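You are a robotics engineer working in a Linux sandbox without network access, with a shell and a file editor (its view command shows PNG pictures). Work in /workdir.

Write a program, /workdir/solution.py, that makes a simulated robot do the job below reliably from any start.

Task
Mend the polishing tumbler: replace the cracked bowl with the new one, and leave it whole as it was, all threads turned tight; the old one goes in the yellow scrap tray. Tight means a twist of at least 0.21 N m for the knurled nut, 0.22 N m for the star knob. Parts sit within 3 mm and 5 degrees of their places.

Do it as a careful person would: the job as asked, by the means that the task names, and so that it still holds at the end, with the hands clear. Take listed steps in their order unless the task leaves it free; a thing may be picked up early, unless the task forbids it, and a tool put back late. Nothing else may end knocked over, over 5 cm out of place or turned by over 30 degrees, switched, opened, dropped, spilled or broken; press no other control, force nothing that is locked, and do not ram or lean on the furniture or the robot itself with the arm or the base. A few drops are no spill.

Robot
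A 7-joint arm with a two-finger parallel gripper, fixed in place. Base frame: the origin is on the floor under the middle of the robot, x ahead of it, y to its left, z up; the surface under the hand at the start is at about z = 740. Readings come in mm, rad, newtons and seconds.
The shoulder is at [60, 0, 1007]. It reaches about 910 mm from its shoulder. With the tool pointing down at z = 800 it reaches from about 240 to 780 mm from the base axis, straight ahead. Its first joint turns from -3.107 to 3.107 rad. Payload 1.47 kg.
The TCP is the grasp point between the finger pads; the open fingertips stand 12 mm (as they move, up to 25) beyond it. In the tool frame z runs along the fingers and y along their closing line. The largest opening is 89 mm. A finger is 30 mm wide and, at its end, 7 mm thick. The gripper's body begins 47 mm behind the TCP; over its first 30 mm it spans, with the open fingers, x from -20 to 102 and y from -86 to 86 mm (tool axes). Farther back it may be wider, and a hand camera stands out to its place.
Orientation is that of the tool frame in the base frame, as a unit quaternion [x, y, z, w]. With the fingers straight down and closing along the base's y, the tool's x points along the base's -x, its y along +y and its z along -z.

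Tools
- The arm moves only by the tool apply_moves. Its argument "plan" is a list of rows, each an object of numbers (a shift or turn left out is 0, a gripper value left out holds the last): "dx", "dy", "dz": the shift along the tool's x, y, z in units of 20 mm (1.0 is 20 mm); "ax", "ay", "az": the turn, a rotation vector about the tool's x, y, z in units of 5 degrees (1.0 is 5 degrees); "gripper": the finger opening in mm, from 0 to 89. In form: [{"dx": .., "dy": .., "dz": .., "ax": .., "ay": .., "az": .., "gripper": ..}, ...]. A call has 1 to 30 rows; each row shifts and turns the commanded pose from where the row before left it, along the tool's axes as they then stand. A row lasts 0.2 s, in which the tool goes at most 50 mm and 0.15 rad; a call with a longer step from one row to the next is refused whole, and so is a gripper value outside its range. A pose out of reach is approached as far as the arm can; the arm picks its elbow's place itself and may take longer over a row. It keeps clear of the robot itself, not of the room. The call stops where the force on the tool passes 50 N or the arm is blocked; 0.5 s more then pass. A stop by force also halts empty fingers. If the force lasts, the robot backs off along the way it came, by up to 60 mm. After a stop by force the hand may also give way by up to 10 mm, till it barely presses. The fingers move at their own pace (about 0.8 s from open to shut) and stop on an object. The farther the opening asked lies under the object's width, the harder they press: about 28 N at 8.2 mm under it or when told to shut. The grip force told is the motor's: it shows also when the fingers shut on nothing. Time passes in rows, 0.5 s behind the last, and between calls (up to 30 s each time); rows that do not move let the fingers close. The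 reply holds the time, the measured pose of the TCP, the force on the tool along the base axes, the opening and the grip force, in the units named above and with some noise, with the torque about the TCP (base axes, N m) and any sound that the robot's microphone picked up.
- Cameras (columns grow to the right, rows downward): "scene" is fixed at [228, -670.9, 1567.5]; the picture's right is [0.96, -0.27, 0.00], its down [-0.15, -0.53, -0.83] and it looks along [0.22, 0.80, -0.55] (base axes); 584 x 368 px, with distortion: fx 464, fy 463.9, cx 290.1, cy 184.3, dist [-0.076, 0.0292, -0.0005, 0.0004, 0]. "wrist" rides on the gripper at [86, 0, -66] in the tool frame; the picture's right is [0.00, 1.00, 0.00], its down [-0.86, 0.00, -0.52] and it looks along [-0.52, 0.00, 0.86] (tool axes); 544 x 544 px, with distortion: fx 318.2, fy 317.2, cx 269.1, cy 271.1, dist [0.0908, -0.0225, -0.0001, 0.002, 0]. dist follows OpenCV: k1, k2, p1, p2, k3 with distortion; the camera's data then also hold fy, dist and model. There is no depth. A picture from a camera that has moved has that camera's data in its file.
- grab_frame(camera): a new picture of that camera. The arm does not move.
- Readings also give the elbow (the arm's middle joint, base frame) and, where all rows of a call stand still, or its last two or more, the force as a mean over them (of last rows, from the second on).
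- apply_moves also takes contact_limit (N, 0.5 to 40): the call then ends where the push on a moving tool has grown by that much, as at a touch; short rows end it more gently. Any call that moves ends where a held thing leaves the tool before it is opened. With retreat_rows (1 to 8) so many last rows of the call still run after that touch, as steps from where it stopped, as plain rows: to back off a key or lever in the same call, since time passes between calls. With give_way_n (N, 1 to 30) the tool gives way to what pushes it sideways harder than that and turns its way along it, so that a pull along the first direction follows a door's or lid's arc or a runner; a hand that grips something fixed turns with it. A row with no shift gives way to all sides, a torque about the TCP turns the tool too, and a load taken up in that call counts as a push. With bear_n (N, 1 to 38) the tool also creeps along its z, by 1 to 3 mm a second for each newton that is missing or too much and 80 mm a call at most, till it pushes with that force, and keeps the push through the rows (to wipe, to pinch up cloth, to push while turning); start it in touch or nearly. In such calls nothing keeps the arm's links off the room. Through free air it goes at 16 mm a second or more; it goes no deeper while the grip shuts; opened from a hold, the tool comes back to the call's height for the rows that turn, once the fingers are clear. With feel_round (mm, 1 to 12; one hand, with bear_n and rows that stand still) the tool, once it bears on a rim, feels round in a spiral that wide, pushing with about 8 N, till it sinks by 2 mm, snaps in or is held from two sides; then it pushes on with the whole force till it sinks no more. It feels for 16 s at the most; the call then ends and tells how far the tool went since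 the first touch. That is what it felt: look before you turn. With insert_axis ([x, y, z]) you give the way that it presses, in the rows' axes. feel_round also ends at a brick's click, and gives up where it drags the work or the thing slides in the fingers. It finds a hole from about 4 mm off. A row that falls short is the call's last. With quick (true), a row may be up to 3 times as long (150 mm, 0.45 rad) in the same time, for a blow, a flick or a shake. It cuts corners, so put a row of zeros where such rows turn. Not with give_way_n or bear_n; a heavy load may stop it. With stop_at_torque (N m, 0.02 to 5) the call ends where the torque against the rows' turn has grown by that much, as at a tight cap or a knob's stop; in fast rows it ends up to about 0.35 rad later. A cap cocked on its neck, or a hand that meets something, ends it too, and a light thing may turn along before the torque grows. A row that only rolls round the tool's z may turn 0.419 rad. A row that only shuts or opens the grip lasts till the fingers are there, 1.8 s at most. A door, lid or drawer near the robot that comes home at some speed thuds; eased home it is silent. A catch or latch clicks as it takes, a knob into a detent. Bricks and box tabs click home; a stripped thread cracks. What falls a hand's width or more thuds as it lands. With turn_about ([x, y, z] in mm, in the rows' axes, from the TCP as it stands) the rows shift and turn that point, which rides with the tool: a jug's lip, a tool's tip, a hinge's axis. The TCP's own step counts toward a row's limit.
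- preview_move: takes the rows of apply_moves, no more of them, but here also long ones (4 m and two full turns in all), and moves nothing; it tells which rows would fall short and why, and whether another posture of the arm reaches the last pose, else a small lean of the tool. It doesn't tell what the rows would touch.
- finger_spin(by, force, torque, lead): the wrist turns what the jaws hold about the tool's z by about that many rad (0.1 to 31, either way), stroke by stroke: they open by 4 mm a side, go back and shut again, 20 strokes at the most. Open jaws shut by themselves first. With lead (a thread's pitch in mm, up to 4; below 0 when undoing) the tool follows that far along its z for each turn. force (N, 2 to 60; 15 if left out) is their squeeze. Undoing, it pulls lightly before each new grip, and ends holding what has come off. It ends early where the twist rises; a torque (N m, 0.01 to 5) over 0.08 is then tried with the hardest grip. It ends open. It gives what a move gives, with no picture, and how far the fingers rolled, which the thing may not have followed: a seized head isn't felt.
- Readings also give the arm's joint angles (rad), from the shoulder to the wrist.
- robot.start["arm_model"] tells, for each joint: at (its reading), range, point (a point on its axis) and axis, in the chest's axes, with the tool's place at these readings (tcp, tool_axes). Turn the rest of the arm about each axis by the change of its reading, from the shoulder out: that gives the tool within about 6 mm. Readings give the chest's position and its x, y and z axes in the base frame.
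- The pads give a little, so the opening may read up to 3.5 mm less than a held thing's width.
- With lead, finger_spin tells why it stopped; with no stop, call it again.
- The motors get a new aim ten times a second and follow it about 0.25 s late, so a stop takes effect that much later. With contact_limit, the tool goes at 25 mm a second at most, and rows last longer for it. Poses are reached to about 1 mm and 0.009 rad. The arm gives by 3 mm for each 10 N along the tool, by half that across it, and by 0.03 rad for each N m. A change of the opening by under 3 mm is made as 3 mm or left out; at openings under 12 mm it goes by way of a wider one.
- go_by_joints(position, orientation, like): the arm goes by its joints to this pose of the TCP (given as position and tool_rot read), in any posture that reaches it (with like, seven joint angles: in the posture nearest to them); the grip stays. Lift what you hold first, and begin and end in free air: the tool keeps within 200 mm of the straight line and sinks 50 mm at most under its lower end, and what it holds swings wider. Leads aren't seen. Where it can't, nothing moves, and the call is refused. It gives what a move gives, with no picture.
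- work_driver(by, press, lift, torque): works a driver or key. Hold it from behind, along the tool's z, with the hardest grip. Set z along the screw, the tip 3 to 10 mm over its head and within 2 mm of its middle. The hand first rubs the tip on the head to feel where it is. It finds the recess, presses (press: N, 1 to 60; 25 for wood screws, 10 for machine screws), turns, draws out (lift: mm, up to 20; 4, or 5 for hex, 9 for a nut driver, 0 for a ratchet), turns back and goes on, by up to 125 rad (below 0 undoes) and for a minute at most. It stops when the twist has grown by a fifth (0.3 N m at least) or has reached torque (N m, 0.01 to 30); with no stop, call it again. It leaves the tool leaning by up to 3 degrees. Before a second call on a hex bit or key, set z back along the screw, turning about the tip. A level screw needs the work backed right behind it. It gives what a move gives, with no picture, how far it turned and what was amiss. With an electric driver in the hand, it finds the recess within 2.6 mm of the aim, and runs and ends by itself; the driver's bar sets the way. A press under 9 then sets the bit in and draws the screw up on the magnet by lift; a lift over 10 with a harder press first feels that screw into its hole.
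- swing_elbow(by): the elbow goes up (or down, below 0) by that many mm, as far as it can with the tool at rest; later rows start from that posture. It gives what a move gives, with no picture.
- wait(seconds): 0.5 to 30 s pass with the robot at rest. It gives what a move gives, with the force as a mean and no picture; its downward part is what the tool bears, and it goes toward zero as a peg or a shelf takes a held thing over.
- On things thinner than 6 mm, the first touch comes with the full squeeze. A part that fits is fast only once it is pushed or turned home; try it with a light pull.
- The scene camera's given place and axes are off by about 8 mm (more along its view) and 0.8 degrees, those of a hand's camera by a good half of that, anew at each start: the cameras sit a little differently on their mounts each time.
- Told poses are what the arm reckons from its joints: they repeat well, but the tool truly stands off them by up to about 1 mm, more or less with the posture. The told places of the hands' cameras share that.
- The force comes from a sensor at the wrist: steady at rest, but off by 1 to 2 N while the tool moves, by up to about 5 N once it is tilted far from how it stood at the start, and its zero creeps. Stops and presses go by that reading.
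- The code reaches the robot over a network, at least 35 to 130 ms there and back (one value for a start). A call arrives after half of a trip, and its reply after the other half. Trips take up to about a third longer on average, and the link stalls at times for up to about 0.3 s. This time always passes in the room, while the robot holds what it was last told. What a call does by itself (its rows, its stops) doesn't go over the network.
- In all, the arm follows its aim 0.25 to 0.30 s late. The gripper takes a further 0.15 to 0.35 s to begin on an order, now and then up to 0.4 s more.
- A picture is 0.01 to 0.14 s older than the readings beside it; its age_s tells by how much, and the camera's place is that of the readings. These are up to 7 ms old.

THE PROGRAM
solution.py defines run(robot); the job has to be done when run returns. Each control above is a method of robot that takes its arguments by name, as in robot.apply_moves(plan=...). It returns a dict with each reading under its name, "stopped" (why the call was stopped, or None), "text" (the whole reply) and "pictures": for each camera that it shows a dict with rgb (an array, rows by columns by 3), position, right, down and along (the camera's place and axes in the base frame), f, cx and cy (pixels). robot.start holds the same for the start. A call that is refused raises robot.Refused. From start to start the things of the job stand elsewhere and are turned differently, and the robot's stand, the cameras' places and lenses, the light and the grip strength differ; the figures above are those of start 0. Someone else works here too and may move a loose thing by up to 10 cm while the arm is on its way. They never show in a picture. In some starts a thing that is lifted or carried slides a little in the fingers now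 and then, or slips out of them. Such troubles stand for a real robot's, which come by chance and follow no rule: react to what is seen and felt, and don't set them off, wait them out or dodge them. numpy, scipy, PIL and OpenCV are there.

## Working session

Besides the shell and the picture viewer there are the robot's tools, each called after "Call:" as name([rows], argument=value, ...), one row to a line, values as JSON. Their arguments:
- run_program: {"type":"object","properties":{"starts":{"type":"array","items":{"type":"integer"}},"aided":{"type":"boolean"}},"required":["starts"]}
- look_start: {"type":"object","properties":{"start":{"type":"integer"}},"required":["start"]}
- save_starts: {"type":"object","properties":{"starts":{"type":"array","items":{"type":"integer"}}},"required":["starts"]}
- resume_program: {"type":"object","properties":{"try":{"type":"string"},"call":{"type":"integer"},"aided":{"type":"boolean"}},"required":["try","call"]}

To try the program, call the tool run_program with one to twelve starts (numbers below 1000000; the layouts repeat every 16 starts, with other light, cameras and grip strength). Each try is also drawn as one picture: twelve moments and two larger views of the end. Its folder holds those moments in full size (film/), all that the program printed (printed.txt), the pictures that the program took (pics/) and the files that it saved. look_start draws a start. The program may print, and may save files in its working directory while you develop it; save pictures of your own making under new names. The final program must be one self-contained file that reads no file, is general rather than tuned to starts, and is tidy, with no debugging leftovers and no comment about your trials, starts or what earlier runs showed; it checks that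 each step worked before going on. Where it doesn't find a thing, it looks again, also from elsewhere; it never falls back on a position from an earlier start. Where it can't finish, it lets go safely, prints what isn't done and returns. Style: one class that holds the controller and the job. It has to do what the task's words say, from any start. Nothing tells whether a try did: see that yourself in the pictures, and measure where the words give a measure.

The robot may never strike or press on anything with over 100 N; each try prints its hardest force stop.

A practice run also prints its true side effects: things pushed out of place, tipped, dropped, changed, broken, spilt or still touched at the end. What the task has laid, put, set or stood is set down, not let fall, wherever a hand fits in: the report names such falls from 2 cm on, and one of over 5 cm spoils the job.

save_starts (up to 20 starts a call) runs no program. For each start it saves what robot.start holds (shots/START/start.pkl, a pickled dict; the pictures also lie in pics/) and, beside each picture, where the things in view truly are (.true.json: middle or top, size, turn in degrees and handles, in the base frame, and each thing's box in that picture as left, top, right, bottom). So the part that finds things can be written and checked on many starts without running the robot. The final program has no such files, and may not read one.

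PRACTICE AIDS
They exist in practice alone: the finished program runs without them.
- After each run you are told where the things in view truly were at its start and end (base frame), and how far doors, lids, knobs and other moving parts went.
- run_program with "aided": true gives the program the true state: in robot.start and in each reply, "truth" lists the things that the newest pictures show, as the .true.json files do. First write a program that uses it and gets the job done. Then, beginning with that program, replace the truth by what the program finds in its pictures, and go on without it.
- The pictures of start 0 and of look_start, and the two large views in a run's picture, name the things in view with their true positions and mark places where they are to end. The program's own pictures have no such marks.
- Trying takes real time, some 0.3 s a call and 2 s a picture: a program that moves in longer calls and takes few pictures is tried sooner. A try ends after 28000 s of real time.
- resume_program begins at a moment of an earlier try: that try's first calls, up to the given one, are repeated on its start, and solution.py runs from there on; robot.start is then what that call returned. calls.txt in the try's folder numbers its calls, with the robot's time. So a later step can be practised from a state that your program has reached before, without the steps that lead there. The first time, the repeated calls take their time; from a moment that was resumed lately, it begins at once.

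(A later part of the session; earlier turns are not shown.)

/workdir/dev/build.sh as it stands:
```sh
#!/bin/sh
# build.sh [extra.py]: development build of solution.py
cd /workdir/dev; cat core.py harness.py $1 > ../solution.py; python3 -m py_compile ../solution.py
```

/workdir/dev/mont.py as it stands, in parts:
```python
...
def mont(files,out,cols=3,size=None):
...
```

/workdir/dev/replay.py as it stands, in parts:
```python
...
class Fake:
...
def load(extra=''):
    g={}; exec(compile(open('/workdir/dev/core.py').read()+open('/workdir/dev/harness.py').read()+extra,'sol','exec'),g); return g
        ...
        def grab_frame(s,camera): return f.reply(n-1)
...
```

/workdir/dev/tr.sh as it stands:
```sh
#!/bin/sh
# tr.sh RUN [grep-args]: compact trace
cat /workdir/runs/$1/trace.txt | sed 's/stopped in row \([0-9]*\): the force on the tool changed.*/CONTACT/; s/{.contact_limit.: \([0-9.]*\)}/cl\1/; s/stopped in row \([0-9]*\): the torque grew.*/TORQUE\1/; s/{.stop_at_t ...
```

Call:
run_program(starts=[200,201,202,203,204,205,206,207,208,209])

```text
start 200: the program ran to its end; ended at 758 s after 322 calls; force stops 0; side effects: none; picture: runs/048_start200/film.png
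truly, at the start (base frame, mm): tumbler base middle [422.0, 303.0, 843.0], turned -108.0 degrees; new bowl middle [510.0, 531.0, 775.0], turned -91.0 degrees; tumbler lid middle [422.0, 303.0, 907.0], turned -108.0 degrees; red fibre washer middle [422.0, 303.0, 928.0], turned -108.0 degrees; star knob middle [422.0, 303.0, 941.0], turned -108.0 degrees; cracked bowl middle [422.0, 303.0, 860.0], turned -108.0 degrees; yellow scrap tray top [548.0, 95.0, 744.0], turned 90.0 degrees; ribbed washer rest middle [388.0, 110.0, 746.0], turned -90.0 degrees; yellow scrap tray middle [548.0, 95.0, 752.0], turned -90.0 degrees
truly, at the end (base frame, mm): tumbler base middle [421.0, 302.0, 843.0], turned -119.0 degrees; new bowl middle [422.0, 302.0, 860.0], turned 165.0 degrees; tumbler lid middle [422.0, 302.0, 907.0], turned -119.0 degrees; red fibre washer middle [421.0, 303.0, 928.0], turned -118.0 degrees; star knob middle [421.0, 302.0, 941.0], turned -151.0 degrees; cracked bowl middle [548.0, 94.0, 779.0], turned -55.0 degrees; ribbed washer rest middle [388.0, 110.0, 746.0], turned -90.0 degrees; yellow scrap tray middle [548.0, 95.0, 752.0], turned -90.0 degrees
The tumbler is mended.

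start 201: the program ran to its end; ended at 761 s after 322 calls; force stops 0; side effects: none; picture: runs/048_start201/film.png
truly, at the start (base frame, mm): tumbler base middle [517.0, 417.0, 843.0], turned -108.0 degrees; new bowl middle [424.0, 630.0, 775.0], turned -121.0 degrees; tumbler lid middle [517.0, 417.0, 907.0], turned -108.0 degrees; red fibre washer middle [517.0, 417.0, 928.0], turned -108.0 degrees; star knob middle [517.0, 417.0, 941.0], turned -108.0 degrees; cracked bowl middle [517.0, 417.0, 860.0], turned -108.0 degrees; yellow scrap tray top [517.0, 202.0, 744.0], turned 90.0 degrees; ribbed washer rest middle [338.0, 210.0, 746.0], turned -90.0 degrees
truly, at the end (base frame, mm): tumbler base middle [517.0, 418.0, 843.0], turned -108.0 degrees; new bowl middle [517.0, 418.0, 860.0], turned 154.0 degrees; tumbler lid middle [517.0, 418.0, 907.0], turned -57.0 degrees; red fibre washer middle [518.0, 418.0, 928.0], turned -117.0 degrees; star knob middle [517.0, 418.0, 941.0], turned -28.0 degrees; cracked bowl middle [516.0, 202.0, 779.0], turned -44.0 degrees; yellow scrap tray top [517.0, 202.0, 744.0], turned 90.0 degrees; tumbler leaflet middle [783.0, 350.0, 873.0], turned -91.0 degrees; yellow scrap tray middle [517.0, 202.0, 752.0], turned -90.0 degrees; ribbed washer rest middle [338.0, 210.0, 746.0], turned -90.0 degrees
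The tumbler is mended.

start 202: the program ran to its end; ended at 765 s after 335 calls; force stops 0; side effects: none; picture: runs/048_start202/film.png
truly, at the start (base frame, mm): tumbler base middle [458.0, 453.0, 843.0], turned -88.0 degrees; new bowl middle [502.0, 686.0, 775.0], turned -76.0 degrees; tumbler lid middle [458.0, 453.0, 907.0], turned -88.0 degrees; red fibre washer middle [458.0, 453.0, 928.0], turned -88.0 degrees; star knob middle [458.0, 453.0, 941.0], turned -88.0 degrees; cracked bowl middle [458.0, 453.0, 860.0], turned -88.0 degrees; yellow scrap tray top [537.0, 254.0, 744.0], turned 93.0 degrees; ribbed washer rest middle [388.0, 260.0, 746.0], turned -90.0 degrees; yellow scrap tray middle [537.0, 254.0, 752.0], turned -87.0 degrees
truly, at the end (base frame, mm): tumbler base middle [458.0, 453.0, 843.0], turned -89.0 degrees; new bowl middle [457.0, 453.0, 860.0], turned -104.0 degrees; tumbler lid middle [457.0, 453.0, 907.0], turned -98.0 degrees; red fibre washer middle [457.0, 453.0, 928.0], turned -87.0 degrees; star knob middle [458.0, 453.0, 941.0], turned -4.0 degrees; cracked bowl middle [537.0, 257.0, 779.0], turned -25.0 degrees; yellow scrap tray top [537.0, 254.0, 744.0], turned 93.0 degrees; ribbed washer rest middle [388.0, 260.0, 746.0], turned -90.0 degrees; yellow scrap tray middle [537.0, 254.0, 752.0], turned -87.0 degrees
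The tumbler is mended.

start 203: the program ran to its end; ended at 758 s after 322 calls; force stops 1, the hardest at 50 N; side effects: none; picture: runs/048_start203/film.png
truly, at the start (base frame, mm): tumbler base middle [361.0, 514.0, 843.0], turned -52.0 degrees; new bowl middle [481.0, 738.0, 775.0], turned -75.0 degrees; tumbler lid middle [361.0, 514.0, 907.0], turned -52.0 degrees; red fibre washer middle [361.0, 514.0, 928.0], turned -52.0 degrees; star knob middle [361.0, 514.0, 941.0], turned -52.0 degrees; cracked bowl middle [361.0, 514.0, 860.0], turned -52.0 degrees; yellow scrap tray top [498.0, 295.0, 744.0], turned 90.0 degrees
truly, at the end (base frame, mm): tumbler base middle [361.0, 513.0, 843.0], turned -52.0 degrees; new bowl middle [360.0, 514.0, 860.0], turned -75.0 degrees; tumbler lid middle [361.0, 514.0, 907.0], turned -77.0 degrees; red fibre washer middle [360.0, 514.0, 928.0], turned -21.0 degrees; star knob middle [361.0, 513.0, 941.0], turned 37.0 degrees; cracked bowl middle [499.0, 297.0, 779.0], turned 5.0 degrees; yellow scrap tray top [498.0, 295.0, 744.0], turned 90.0 degrees; ribbed washer rest middle [338.0, 310.0, 746.0], turned -90.0 degrees; yellow scrap tray middle [498.0, 295.0, 752.0], turned -90.0 degrees
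The tumbler is mended.

start 204: the program ran to its end; ended at 726 s after 318 calls; force stops 0; side effects: none; picture: runs/048_start204/film.png
truly, at the start (base frame, mm): tumbler base middle [332.0, 422.0, 843.0], turned -78.0 degrees; new bowl middle [399.0, 629.0, 775.0], turned -81.0 degrees; tumbler lid middle [332.0, 422.0, 907.0], turned -78.0 degrees; red fibre washer middle [332.0, 422.0, 928.0], turned -78.0 degrees; star knob middle [332.0, 422.0, 941.0], turned -78.0 degrees; cracked bowl middle [332.0, 422.0, 860.0], turned -78.0 degrees; yellow scrap tray top [448.0, 195.0, 744.0], turned 90.0 degrees; yellow scrap tray middle [448.0, 195.0, 752.0], turned -90.0 degrees; ribbed washer rest middle [288.0, 210.0, 746.0], turned -90.0 degrees
truly, at the end (base frame, mm): tumbler base middle [333.0, 422.0, 843.0], turned -78.0 degrees; new bowl middle [332.0, 423.0, 860.0], turned -161.0 degrees; tumbler lid middle [333.0, 423.0, 907.0], turned -78.0 degrees; red fibre washer middle [332.0, 422.0, 928.0], turned -86.0 degrees; star knob middle [333.0, 422.0, 941.0], turned 8.0 degrees; cracked bowl middle [447.0, 197.0, 779.0], turned -27.0 degrees; yellow scrap tray top [448.0, 195.0, 744.0], turned 90.0 degrees; ribbed washer rest middle [288.0, 210.0, 746.0], turned -90.0 degrees; yellow scrap tray middle [448.0, 195.0, 752.0], turned -90.0 degrees; tumbler leaflet middle [720.0, 407.0, 873.0], turned -101.0 degrees
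The tumbler is mended.

start 205: the program ran to its end; ended at 744 s after 320 calls; force stops 0; side effects: none; picture: runs/048_start205/film.png
truly, at the start (base frame, mm): tumbler base middle [329.0, 477.0, 843.0], turned -82.0 degrees; new bowl middle [454.0, 664.0, 775.0], turned -84.0 degrees; tumbler lid middle [329.0, 477.0, 907.0], turned -82.0 degrees; red fibre washer middle [329.0, 477.0, 928.0], turned -82.0 degrees; star knob middle [329.0, 477.0, 941.0], turned -82.0 degrees; cracked bowl middle [329.0, 477.0, 860.0], turned -82.0 degrees; yellow scrap tray top [428.0, 262.0, 744.0], turned 90.0 degrees; ribbed washer rest middle [288.0, 260.0, 746.0], turned -90.0 degrees
truly, at the end (base frame, mm): tumbler base middle [329.0, 477.0, 843.0], turned -82.0 degrees; new bowl middle [329.0, 478.0, 860.0], turned -102.0 degrees; tumbler lid middle [330.0, 478.0, 907.0], turned -82.0 degrees; red fibre washer middle [330.0, 478.0, 928.0], turned -81.0 degrees; star knob middle [329.0, 477.0, 941.0], turned -3.0 degrees; cracked bowl middle [428.0, 264.0, 779.0], turned -26.0 degrees; yellow scrap tray top [428.0, 262.0, 744.0], turned 90.0 degrees; ribbed washer rest middle [288.0, 260.0, 746.0], turned -90.0 degrees; yellow scrap tray middle [428.0, 262.0, 752.0], turned -90.0 degrees
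The tumbler is mended.

start 206: the program ran to its end; ended at 1160 s after 513 calls; force stops 0; side effects: none; picture: runs/048_start206/film.png
truly, at the start (base frame, mm): tumbler base middle [431.0, 421.0, 843.0], turned -97.0 degrees; new bowl middle [494.0, 645.0, 775.0], turned -87.0 degrees; tumbler lid middle [431.0, 421.0, 907.0], turned -97.0 degrees; red fibre washer middle [431.0, 421.0, 928.0], turned -97.0 degrees; star knob middle [431.0, 421.0, 941.0], turned -97.0 degrees; cracked bowl middle [431.0, 421.0, 860.0], turned -97.0 degrees; yellow scrap tray top [490.0, 209.0, 744.0], turned 89.0 degrees; ribbed washer rest middle [338.0, 210.0, 746.0], turned -90.0 degrees
truly, at the end (base frame, mm): tumbler base middle [431.0, 421.0, 843.0], turned -97.0 degrees; new bowl middle [431.0, 421.0, 860.0], turned -91.0 degrees; tumbler lid middle [431.0, 421.0, 907.0], turned -92.0 degrees; red fibre washer middle [431.0, 421.0, 928.0], turned 63.0 degrees; star knob middle [431.0, 421.0, 941.0], turned 130.0 degrees; cracked bowl middle [490.0, 211.0, 779.0], turned -37.0 degrees; yellow scrap tray top [490.0, 209.0, 744.0], turned 89.0 degrees; yellow scrap tray middle [490.0, 209.0, 752.0], turned -91.0 degrees; ribbed washer rest middle [338.0, 210.0, 746.0], turned -90.0 degrees; tumbler leaflet middle [776.0, 413.0, 873.0], turned -85.0 degrees
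the fibre washer slipped from the fingers; trying again
the star knob does not tighten; trying again
The tumbler is mended.

start 207: the program ran to its end; ended at 181 s after 84 calls; force stops 0; side effects: none; picture: runs/048_start207/film.png
truly, at the start (base frame, mm): tumbler base middle [424.0, 310.0, 843.0], turned -64.0 degrees; new bowl middle [401.0, 549.0, 775.0], turned -94.0 degrees; tumbler lid middle [424.0, 310.0, 907.0], turned -64.0 degrees; red fibre washer middle [424.0, 310.0, 928.0], turned -64.0 degrees; star knob middle [424.0, 310.0, 941.0], turned -64.0 degrees; cracked bowl middle [424.0, 310.0, 860.0], turned -64.0 degrees
truly, at the end (base frame, mm): tumbler base middle [472.0, 340.0, 843.0], turned -84.0 degrees; new bowl middle [401.0, 549.0, 775.0], turned -94.0 degrees; rubber cushion middle [472.0, 339.0, 875.0], turned -84.0 degrees; thick steel washer middle [472.0, 339.0, 881.0], turned -84.0 degrees; tumbler lid middle [589.0, 339.0, 817.0], turned -74.0 degrees; red fibre washer middle [390.0, 112.0, 756.0], turned -60.0 degrees; knurled nut middle [472.0, 340.0, 892.0], turned -84.0 degrees; star knob middle [522.0, 461.0, 750.0], turned -133.0 degrees; cracked bowl middle [472.0, 339.0, 860.0], turned -84.0 degrees; yellow scrap tray top [548.0, 95.0, 744.0], turned 90.0 degrees; tumbler leaflet middle [817.0, 260.0, 873.0], turned -104.0 degrees; yellow scrap tray middle [548.0, 95.0, 752.0], turned -90.0 degrees; ribbed washer rest middle [388.0, 110.0, 746.0], turned -90.0 degrees
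Stopped: there is no room for the lid. Not done: fit the new bowl, scrap the cracked bowl, fit the rubber cushion, fit the steel washer, fit the knurled nut, fit the lid, fit the fibre washer, fit the star knob.

start 208: the program ran to its end; ended at 727 s after 319 calls; force stops 0; side effects: none; picture: runs/048_start208/film.png
truly, at the start (base frame, mm): tumbler base middle [509.0, 336.0, 843.0], turned -91.0 degrees; new bowl middle [489.0, 541.0, 775.0], turned -52.0 degrees; tumbler lid middle [509.0, 336.0, 907.0], turned -91.0 degrees; red fibre washer middle [509.0, 336.0, 928.0], turned -91.0 degrees; star knob middle [509.0, 336.0, 941.0], turned -91.0 degrees; cracked bowl middle [509.0, 336.0, 860.0], turned -91.0 degrees; yellow scrap tray top [560.0, 126.0, 744.0], turned 92.0 degrees; ribbed washer rest middle [388.0, 110.0, 746.0], turned -90.0 degrees
truly, at the end (base frame, mm): tumbler base middle [509.0, 336.0, 843.0], turned -91.0 degrees; new bowl middle [509.0, 335.0, 860.0], turned -150.0 degrees; tumbler lid middle [509.0, 336.0, 907.0], turned -6.0 degrees; red fibre washer middle [509.0, 336.0, 928.0], turned -92.0 degrees; star knob middle [509.0, 336.0, 941.0], turned -5.0 degrees; cracked bowl middle [562.0, 126.0, 779.0], turned -31.0 degrees; yellow scrap tray top [560.0, 126.0, 744.0], turned 92.0 degrees; tumbler leaflet middle [799.0, 307.0, 873.0], turned -86.0 degrees; yellow scrap tray middle [560.0, 126.0, 752.0], turned -88.0 degrees; ribbed washer rest middle [388.0, 110.0, 746.0], turned -90.0 degrees
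The tumbler is mended.

start 209: the program ran to its end; ended at 826 s after 360 calls; force stops 0; side effects: none; picture: runs/048_start209/film.png
truly, at the start (base frame, mm): tumbler base middle [635.0, 314.0, 843.0], turned -122.0 degrees; new bowl middle [478.0, 546.0, 775.0], turned -110.0 degrees; tumbler lid middle [635.0, 314.0, 907.0], turned -122.0 degrees; red fibre washer middle [635.0, 314.0, 928.0], turned -122.0 degrees; star knob middle [635.0, 314.0, 941.0], turned -122.0 degrees; cracked bowl middle [635.0, 314.0, 860.0], turned -122.0 degrees; yellow scrap tray top [598.0, 95.0, 744.0], turned 90.0 degrees
truly, at the end (base frame, mm): tumbler base middle [635.0, 314.0, 843.0], turned -122.0 degrees; new bowl middle [635.0, 313.0, 860.0], turned 142.0 degrees; tumbler lid middle [635.0, 315.0, 907.0], turned -127.0 degrees; red fibre washer middle [635.0, 314.0, 928.0], turned -123.0 degrees; star knob middle [635.0, 314.0, 941.0], turned 135.0 degrees; cracked bowl middle [598.0, 95.0, 779.0], turned -57.0 degrees; yellow scrap tray top [598.0, 95.0, 744.0], turned 90.0 degrees; tumbler leaflet middle [883.0, 342.0, 873.0], turned -91.0 degrees; yellow scrap tray middle [598.0, 95.0, 752.0], turned -90.0 degrees; ribbed washer rest middle [438.0, 110.0, 746.0], turned -90.0 degrees
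the star knob was missed; trying again
The tumbler is mended.
```

```bash
cd /workdir/runs/048_start207; ls film pics | tr '\n' ' '; tail -22 calls.txt | tr '\n' ';'
```

```text
film: 00_0s.png 01_14s.png 02_25s.png 03_51s.png 04_66s.png 05_81s.png 06_96s.png 07_112s.png 08_125s.png 09_150s.png 10_167s.png 11_181s.png  pics: 000_scene.json 000_scene.png 000_wrist.json 000_wrist.png 006_wrist.json 006_wrist.png 008_wrist.json 008_wrist.png 010_wrist.json 010_wrist.png 013_wrist.json 013_wrist.png 015_wrist.json 015_wrist.png 017_wrist.json 017_wrist.png 020_wrist.json 020_wrist.png 022_wrist.json 022_wrist.png 025_wrist.json 025_wrist.png 032_wrist.json 032_wrist.png 061_wrist.json 061_wrist.png 071_wrist.json 071_wrist.png 080_wrist.json 080_wrist.png 090_wrist.json 090_wrist.png 099_wrist.json 099_wrist.png 63 137.9 s apply_moves;64 140.7 s apply_moves;65 142.3 s apply_moves;66 143.5 s apply_moves;67 144.5 s apply_moves;68 145.7 s apply_moves;69 150.2 s apply_moves;70 150.3 s grab_frame;71 151.9 s apply_moves;72 152.8 s go_by_joints;73 155.8 s apply_moves;74 157.6 s apply_moves;75 158.4 s apply_moves;76 161.6 s apply_moves;77 165.1 s apply_moves;78 165.1 s grab_frame;79 166.1 s apply_moves;80 167.3 s apply_moves;81 168.1 s apply_moves;82 170.8 s apply_moves;83 172.0 s apply_moves;84 180.5 s apply_moves;
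```

View /workdir/runs/048_start207/film.png

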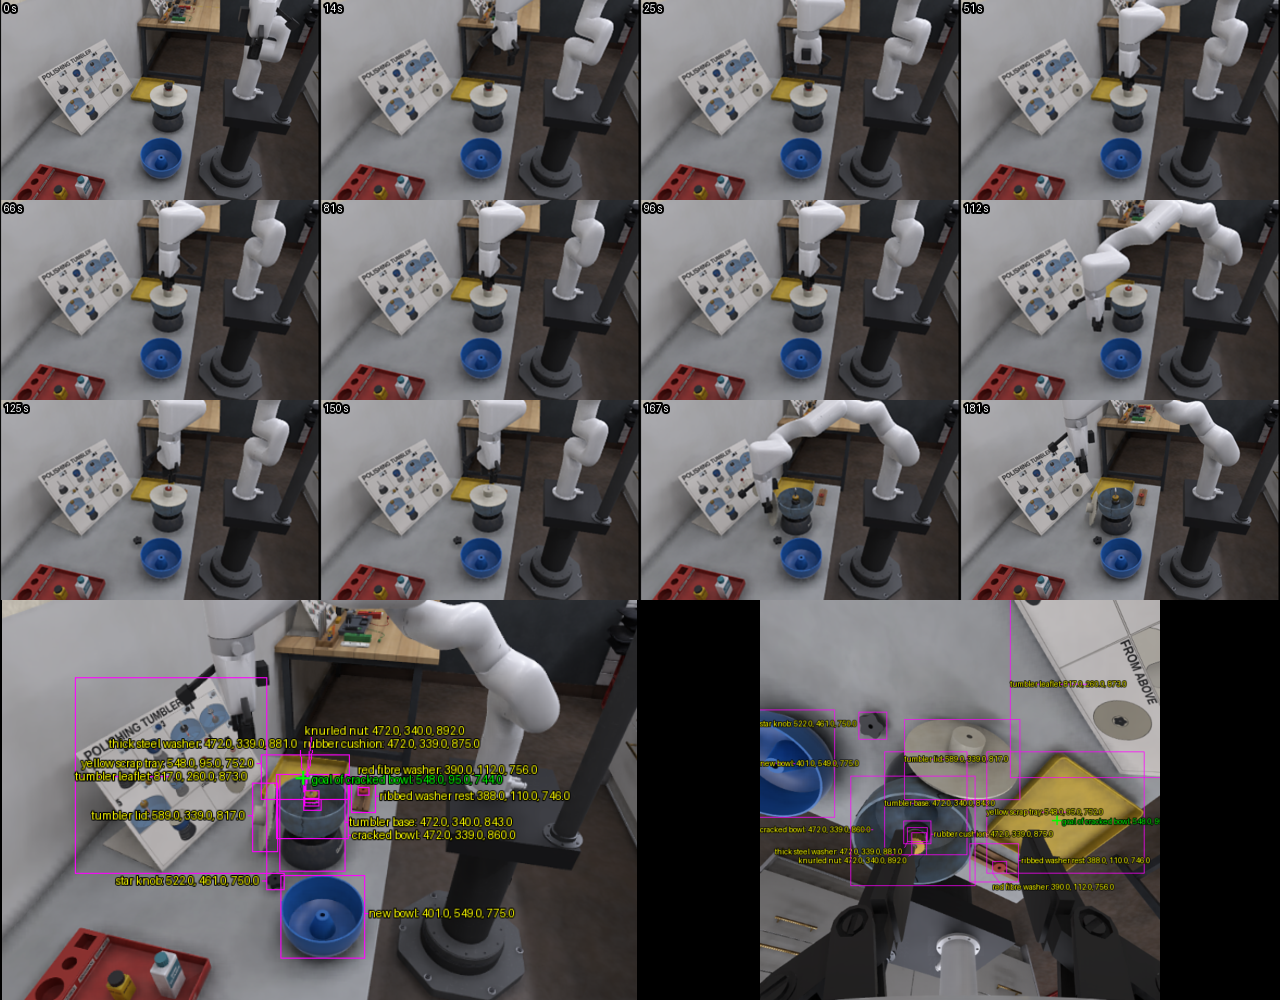

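```bash
cd /workdir/dev; ./build.sh
```

```text
(no output)
```

Call:
run_program(starts=[207,206,200,203], aided=true)

```text
start 207: the program ran to its end; ended at 785 s after 356 calls; force stops 0; side effects: none; picture: runs/049_start207/film.png
truly, at the start (base frame, mm): tumbler base middle [424.0, 310.0, 843.0], turned -64.0 degrees; new bowl middle [401.0, 549.0, 775.0], turned -94.0 degrees; tumbler lid middle [424.0, 310.0, 907.0], turned -64.0 degrees; red fibre washer middle [424.0, 310.0, 928.0], turned -64.0 degrees; star knob middle [424.0, 310.0, 941.0], turned -64.0 degrees; cracked bowl middle [424.0, 310.0, 860.0], turned -64.0 degrees
truly, at the end (base frame, mm): tumbler base middle [425.0, 310.0, 843.0], turned -64.0 degrees; new bowl middle [425.0, 310.0, 860.0], turned -173.0 degrees; tumbler lid middle [424.0, 310.0, 907.0], turned -64.0 degrees; red fibre washer middle [425.0, 310.0, 928.0], turned -64.0 degrees; star knob middle [425.0, 310.0, 941.0], turned -44.0 degrees; cracked bowl middle [551.0, 98.0, 779.0], turned -12.0 degrees; ribbed washer rest middle [388.0, 110.0, 746.0], turned -90.0 degrees; yellow scrap tray middle [548.0, 95.0, 752.0], turned -90.0 degrees
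the new bowl was missed; trying again
the steel washer slipped from the fingers; trying again
The tumbler is mended.
t 785.4 calls 356

start 206: the program ran to its end; ended at 607 s after 334 calls; force stops 0; side effects: none; picture: runs/049_start206/film.png
truly, at the start (base frame, mm): tumbler base middle [431.0, 421.0, 843.0], turned -97.0 degrees; new bowl middle [494.0, 645.0, 775.0], turned -87.0 degrees; tumbler lid middle [431.0, 421.0, 907.0], turned -97.0 degrees; red fibre washer middle [431.0, 421.0, 928.0], turned -97.0 degrees; star knob middle [431.0, 421.0, 941.0], turned -97.0 degrees; cracked bowl middle [431.0, 421.0, 860.0], turned -97.0 degrees; yellow scrap tray top [490.0, 209.0, 744.0], turned 89.0 degrees; ribbed washer rest middle [338.0, 210.0, 746.0], turned -90.0 degrees
truly, at the end (base frame, mm): tumbler base middle [431.0, 421.0, 843.0], turned -97.0 degrees; new bowl middle [494.0, 645.0, 775.0], turned -87.0 degrees; rubber cushion middle [340.0, 209.0, 757.0], turned -81.0 degrees; thick steel washer middle [339.0, 162.0, 755.0], turned 177.0 degrees; tumbler lid middle [331.0, 577.0, 758.0], turned -81.0 degrees; red fibre washer middle [339.0, 258.0, 756.0], turned -16.0 degrees; knurled nut middle [583.0, 475.0, 748.0], turned -103.0 degrees; star knob middle [636.0, 601.0, 750.0], turned -105.0 degrees; cracked bowl middle [491.0, 209.0, 779.0], turned -38.0 degrees; tumbler leaflet middle [776.0, 413.0, 873.0], turned -85.0 degrees; bore cleaner bottle middle [572.0, 824.0, 790.0], turned -90.0 degrees; grease pot middle [646.0, 856.0, 772.0], turned -90.0 degrees; small oil bottle middle [570.0, 900.0, 785.0], turned -90.0 degrees; yellow scrap tray middle [490.0, 209.0, 752.0], turned -91.0 degrees
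the star knob slipped from the fingers; trying again
the star knob is out of reach; stripping the stud to get at it
the star knob is out of reach; trying again
the star knob is out of reach; trying again
the star knob is out of reach; trying again
the star knob is out of reach; trying again
the star knob is out of reach; trying again
the star knob is out of reach; trying again
the star knob is out of reach; trying again
the star knob is out of reach; trying again
the star knob is out of reach; trying again
the star knob is out of reach; trying again
the star knob is out of reach; trying again
the star knob is out of reach; trying again
the star knob is out of reach; trying again
the star knob is out of reach; trying again
the star knob is out of reach; trying again
Stopped: the star knob could not be moved. Not done: fit the new bowl, fit the rubber cushion, fit the steel washer, fit the knurled nut, fit the lid, fit the fibre washer, fit the star knob.
t 607.4 calls 334

start 200: the program ran to its end; ended at 750 s after 321 calls; force stops 0; side effects: none; picture: runs/049_start200/film.png
truly, at the start (base frame, mm): tumbler base middle [422.0, 303.0, 843.0], turned -108.0 degrees; new bowl middle [510.0, 531.0, 775.0], turned -91.0 degrees; tumbler lid middle [422.0, 303.0, 907.0], turned -108.0 degrees; red fibre washer middle [422.0, 303.0, 928.0], turned -108.0 degrees; star knob middle [422.0, 303.0, 941.0], turned -108.0 degrees; cracked bowl middle [422.0, 303.0, 860.0], turned -108.0 degrees; yellow scrap tray top [548.0, 95.0, 744.0], turned 90.0 degrees; ribbed washer rest middle [388.0, 110.0, 746.0], turned -90.0 degrees; yellow scrap tray middle [548.0, 95.0, 752.0], turned -90.0 degrees
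truly, at the end (base frame, mm): tumbler base middle [422.0, 303.0, 843.0], turned -108.0 degrees; new bowl middle [423.0, 303.0, 860.0], turned 175.0 degrees; tumbler lid middle [423.0, 303.0, 907.0], turned -109.0 degrees; red fibre washer middle [423.0, 303.0, 928.0], turned -109.0 degrees; star knob middle [422.0, 303.0, 941.0], turned -125.0 degrees; cracked bowl middle [549.0, 94.0, 779.0], turned -55.0 degrees; yellow scrap tray top [548.0, 95.0, 744.0], turned 90.0 degrees; ribbed washer rest middle [388.0, 110.0, 746.0], turned -90.0 degrees; yellow scrap tray middle [548.0, 95.0, 752.0], turned -90.0 degrees
The tumbler is mended.
t 749.7 calls 321

start 203: the program ran to its end; ended at 749 s after 322 calls; force stops 0; side effects: none; picture: runs/049_start203/film.png
truly, at the start (base frame, mm): tumbler base middle [361.0, 514.0, 843.0], turned -52.0 degrees; new bowl middle [481.0, 738.0, 775.0], turned -75.0 degrees; tumbler lid middle [361.0, 514.0, 907.0], turned -52.0 degrees; red fibre washer middle [361.0, 514.0, 928.0], turned -52.0 degrees; star knob middle [361.0, 514.0, 941.0], turned -52.0 degrees; cracked bowl middle [361.0, 514.0, 860.0], turned -52.0 degrees; yellow scrap tray top [498.0, 295.0, 744.0], turned 90.0 degrees
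truly, at the end (base frame, mm): tumbler base middle [361.0, 514.0, 843.0], turned -52.0 degrees; new bowl middle [360.0, 514.0, 860.0], turned -74.0 degrees; tumbler lid middle [361.0, 514.0, 907.0], turned -52.0 degrees; red fibre washer middle [361.0, 514.0, 928.0], turned -52.0 degrees; star knob middle [361.0, 514.0, 941.0], turned 42.0 degrees; cracked bowl middle [498.0, 295.0, 779.0], turned 4.0 degrees; yellow scrap tray top [498.0, 295.0, 744.0], turned 90.0 degrees; ribbed washer rest middle [338.0, 310.0, 746.0], turned -90.0 degrees; yellow scrap tray middle [498.0, 295.0, 752.0], turned -90.0 degrees
The tumbler is mended.
t 749.3 calls 322
```

```bash
cd /workdir/runs/048_start207/pics; python3 - <<'EOF'
import json,cv2,sys,numpy as np
sys.path.insert(0,'/workdir/dev'); from mont import mont
for n in ('025','032','061','071','080','090','099'):
    d=json.load(open(f'{n}_wrist.json')); r,dn,al=(np.array(d[k]) for k in ('right','down','along'))
    z=-0.52*dn+0.86*al; x=-0.86*dn-0.52*al; z/=np.linalg.norm(z); x/=np.linalg.norm(x)
    print(n,(np.array(d['position'])-86*x+66*z).round(),'z',z.round(2),'x',x.round(2))
mont([cv2.resize(cv2.imread(f'{n}_wrist.png'),None,fx=.62,fy=.62,interpolation=cv2.INTER_AREA) for n in ('032','090','099')],'/tmp/a.png',3)
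EOF
sed -n 22,36p ../calls.txt | tr '\n' ';'; cd /workdir/dev; ./tr.sh 049_start206 200 | grep -B5 -m1 'slipped' | cut -c1-160
```

```text
025 [ 430.  311. 1004.] z [-0.  0. -1.] x [ 0.07 -1.   -0.  ]
032 [426. 311. 997.] z [-0.  0. -1.] x [ 0.07 -1.   -0.  ]
061 [524. 462. 848.] z [ 0.  0. -1.] x [ 0.99 -0.11  0.  ]
071 [425. 310. 997.] z [-0. -0. -1.] x [ 0.76  0.65 -0.  ]
080 [392. 112. 860.] z [ 0.  0. -1.] x [0.71 0.7  0.  ]
090 [426. 310. 997.] z [ 0. -0. -1.] x [0.76 0.65 0.  ]
099 [603. 353. 859.] z [ 0. -0. -1.] x [0.84 0.54 0.  ]
22 27.1 s apply_moves;23 28.9 s apply_moves;24 29.7 s apply_moves;25 32.8 s apply_moves;26 33.6 s apply_moves;27 33.6 s grab_frame;28 34.5 s apply_moves;29 35.4 s go_by_joints;30 37.2 s apply_moves;31 39.1 s apply_moves;32 40.0 s apply_moves;33 43.8 s apply_moves;34 51.2 s apply_moves;35 58.6 s apply_moves;36 66.2 s apply_moves;  #43 apply1 cl5.0 t109.2 p[431.8,420.7,981.4] F[0.1,0.5,-0.5] Tz0.0 g37.1 j7 -2.18  
 feel (980.50,5.00) -> False err [-0.13,-0.3,0.24]
 slide (980.50,4) -> True 
 choose (knob,arr,(([0.0,0.0,-26.5],0.00)),arr) -> {score=98.08 foot=[582.0,474.0,740.0] point=[582.0,474.0,766.5] room=21.09 roll=-0.30 tilt=0.00 offset=[0.0,0
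  #44 apply21  t114.8 p[581.4,474.3,847.1] F[0.0,0.2,0.0] Tz0.0 g0.0 j7 -0.353 stopped in row 21: the held thing left the tool; the command heard: thud
!! lay_aside: LookupError('the star knob slipped from the fingers')
```

View /tmp/a.png

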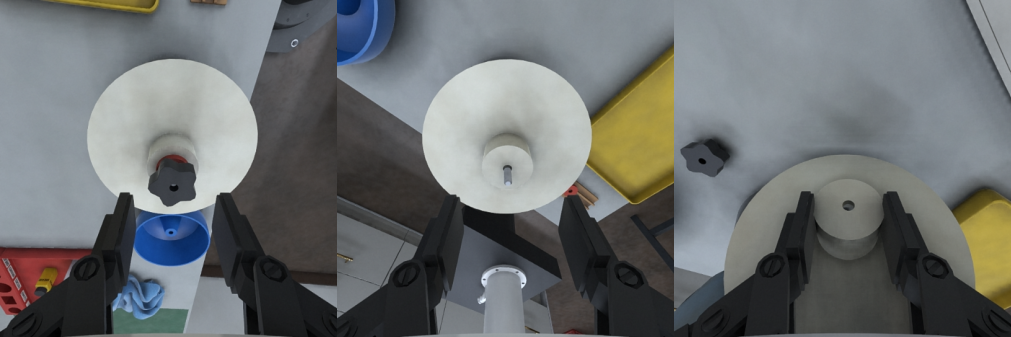

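```bash
cd /workdir; cat > solution.py <<'EOF'
def run(robot):
    r = robot.grab_frame(camera='wrist')
    print(robot.start['position'], robot.start['finger_gap'], robot.start['stopped'])
    for t in r['truth']:
        if 'lid' in t['name'] or 'base' in t['name']: print(t['name'], t['centre'], t['tilt'], t['foot_top_z'])
EOF
```

```text
(no output)
```

Call:
resume_program(try="048_start207", call=76, aided=true)

```text
start 207: the program ran to its end; ended at 162 s after 1 calls; force stops 0; side effects: tumbler lid is still touched; picture: runs/050_start207/film.png
truly, at the start (base frame, mm): tumbler base middle [424.0, 310.0, 843.0], turned -64.0 degrees; new bowl middle [401.0, 549.0, 775.0], turned -94.0 degrees; tumbler lid middle [424.0, 310.0, 907.0], turned -64.0 degrees; red fibre washer middle [424.0, 310.0, 928.0], turned -64.0 degrees; star knob middle [424.0, 310.0, 941.0], turned -64.0 degrees; cracked bowl middle [424.0, 310.0, 860.0], turned -64.0 degrees
truly, at the end (base frame, mm): tumbler base middle [424.0, 310.0, 843.0], turned -64.0 degrees; new bowl middle [401.0, 549.0, 775.0], turned -94.0 degrees; rubber cushion middle [424.0, 310.0, 875.0], turned -64.0 degrees; thick steel washer middle [424.0, 310.0, 881.0], turned -64.0 degrees; tumbler lid middle [424.0, 309.0, 957.0], turned -65.0 degrees; knurled nut middle [424.0, 310.0, 892.0], turned -64.0 degrees; star knob middle [522.0, 461.0, 750.0], turned -133.0 degrees; cracked bowl middle [424.0, 310.0, 860.0], turned -64.0 degrees; yellow scrap tray top [548.0, 95.0, 744.0], turned 90.0 degrees; ribbed washer rest middle [388.0, 110.0, 746.0], turned -90.0 degrees; yellow scrap tray middle [548.0, 95.0, 752.0], turned -90.0 degrees; tumbler leaflet middle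 [817.0, 260.0, 873.0], turned -104.0 degrees
[424.6, 310.2, 993.3] 41.6 None
tumbler base [424.0, 310.0, 843.0] 0 [740.0, 946.0]
tumbler lid [424.0, 309.0, 957.0] 0 [939.0, 976.0]
```

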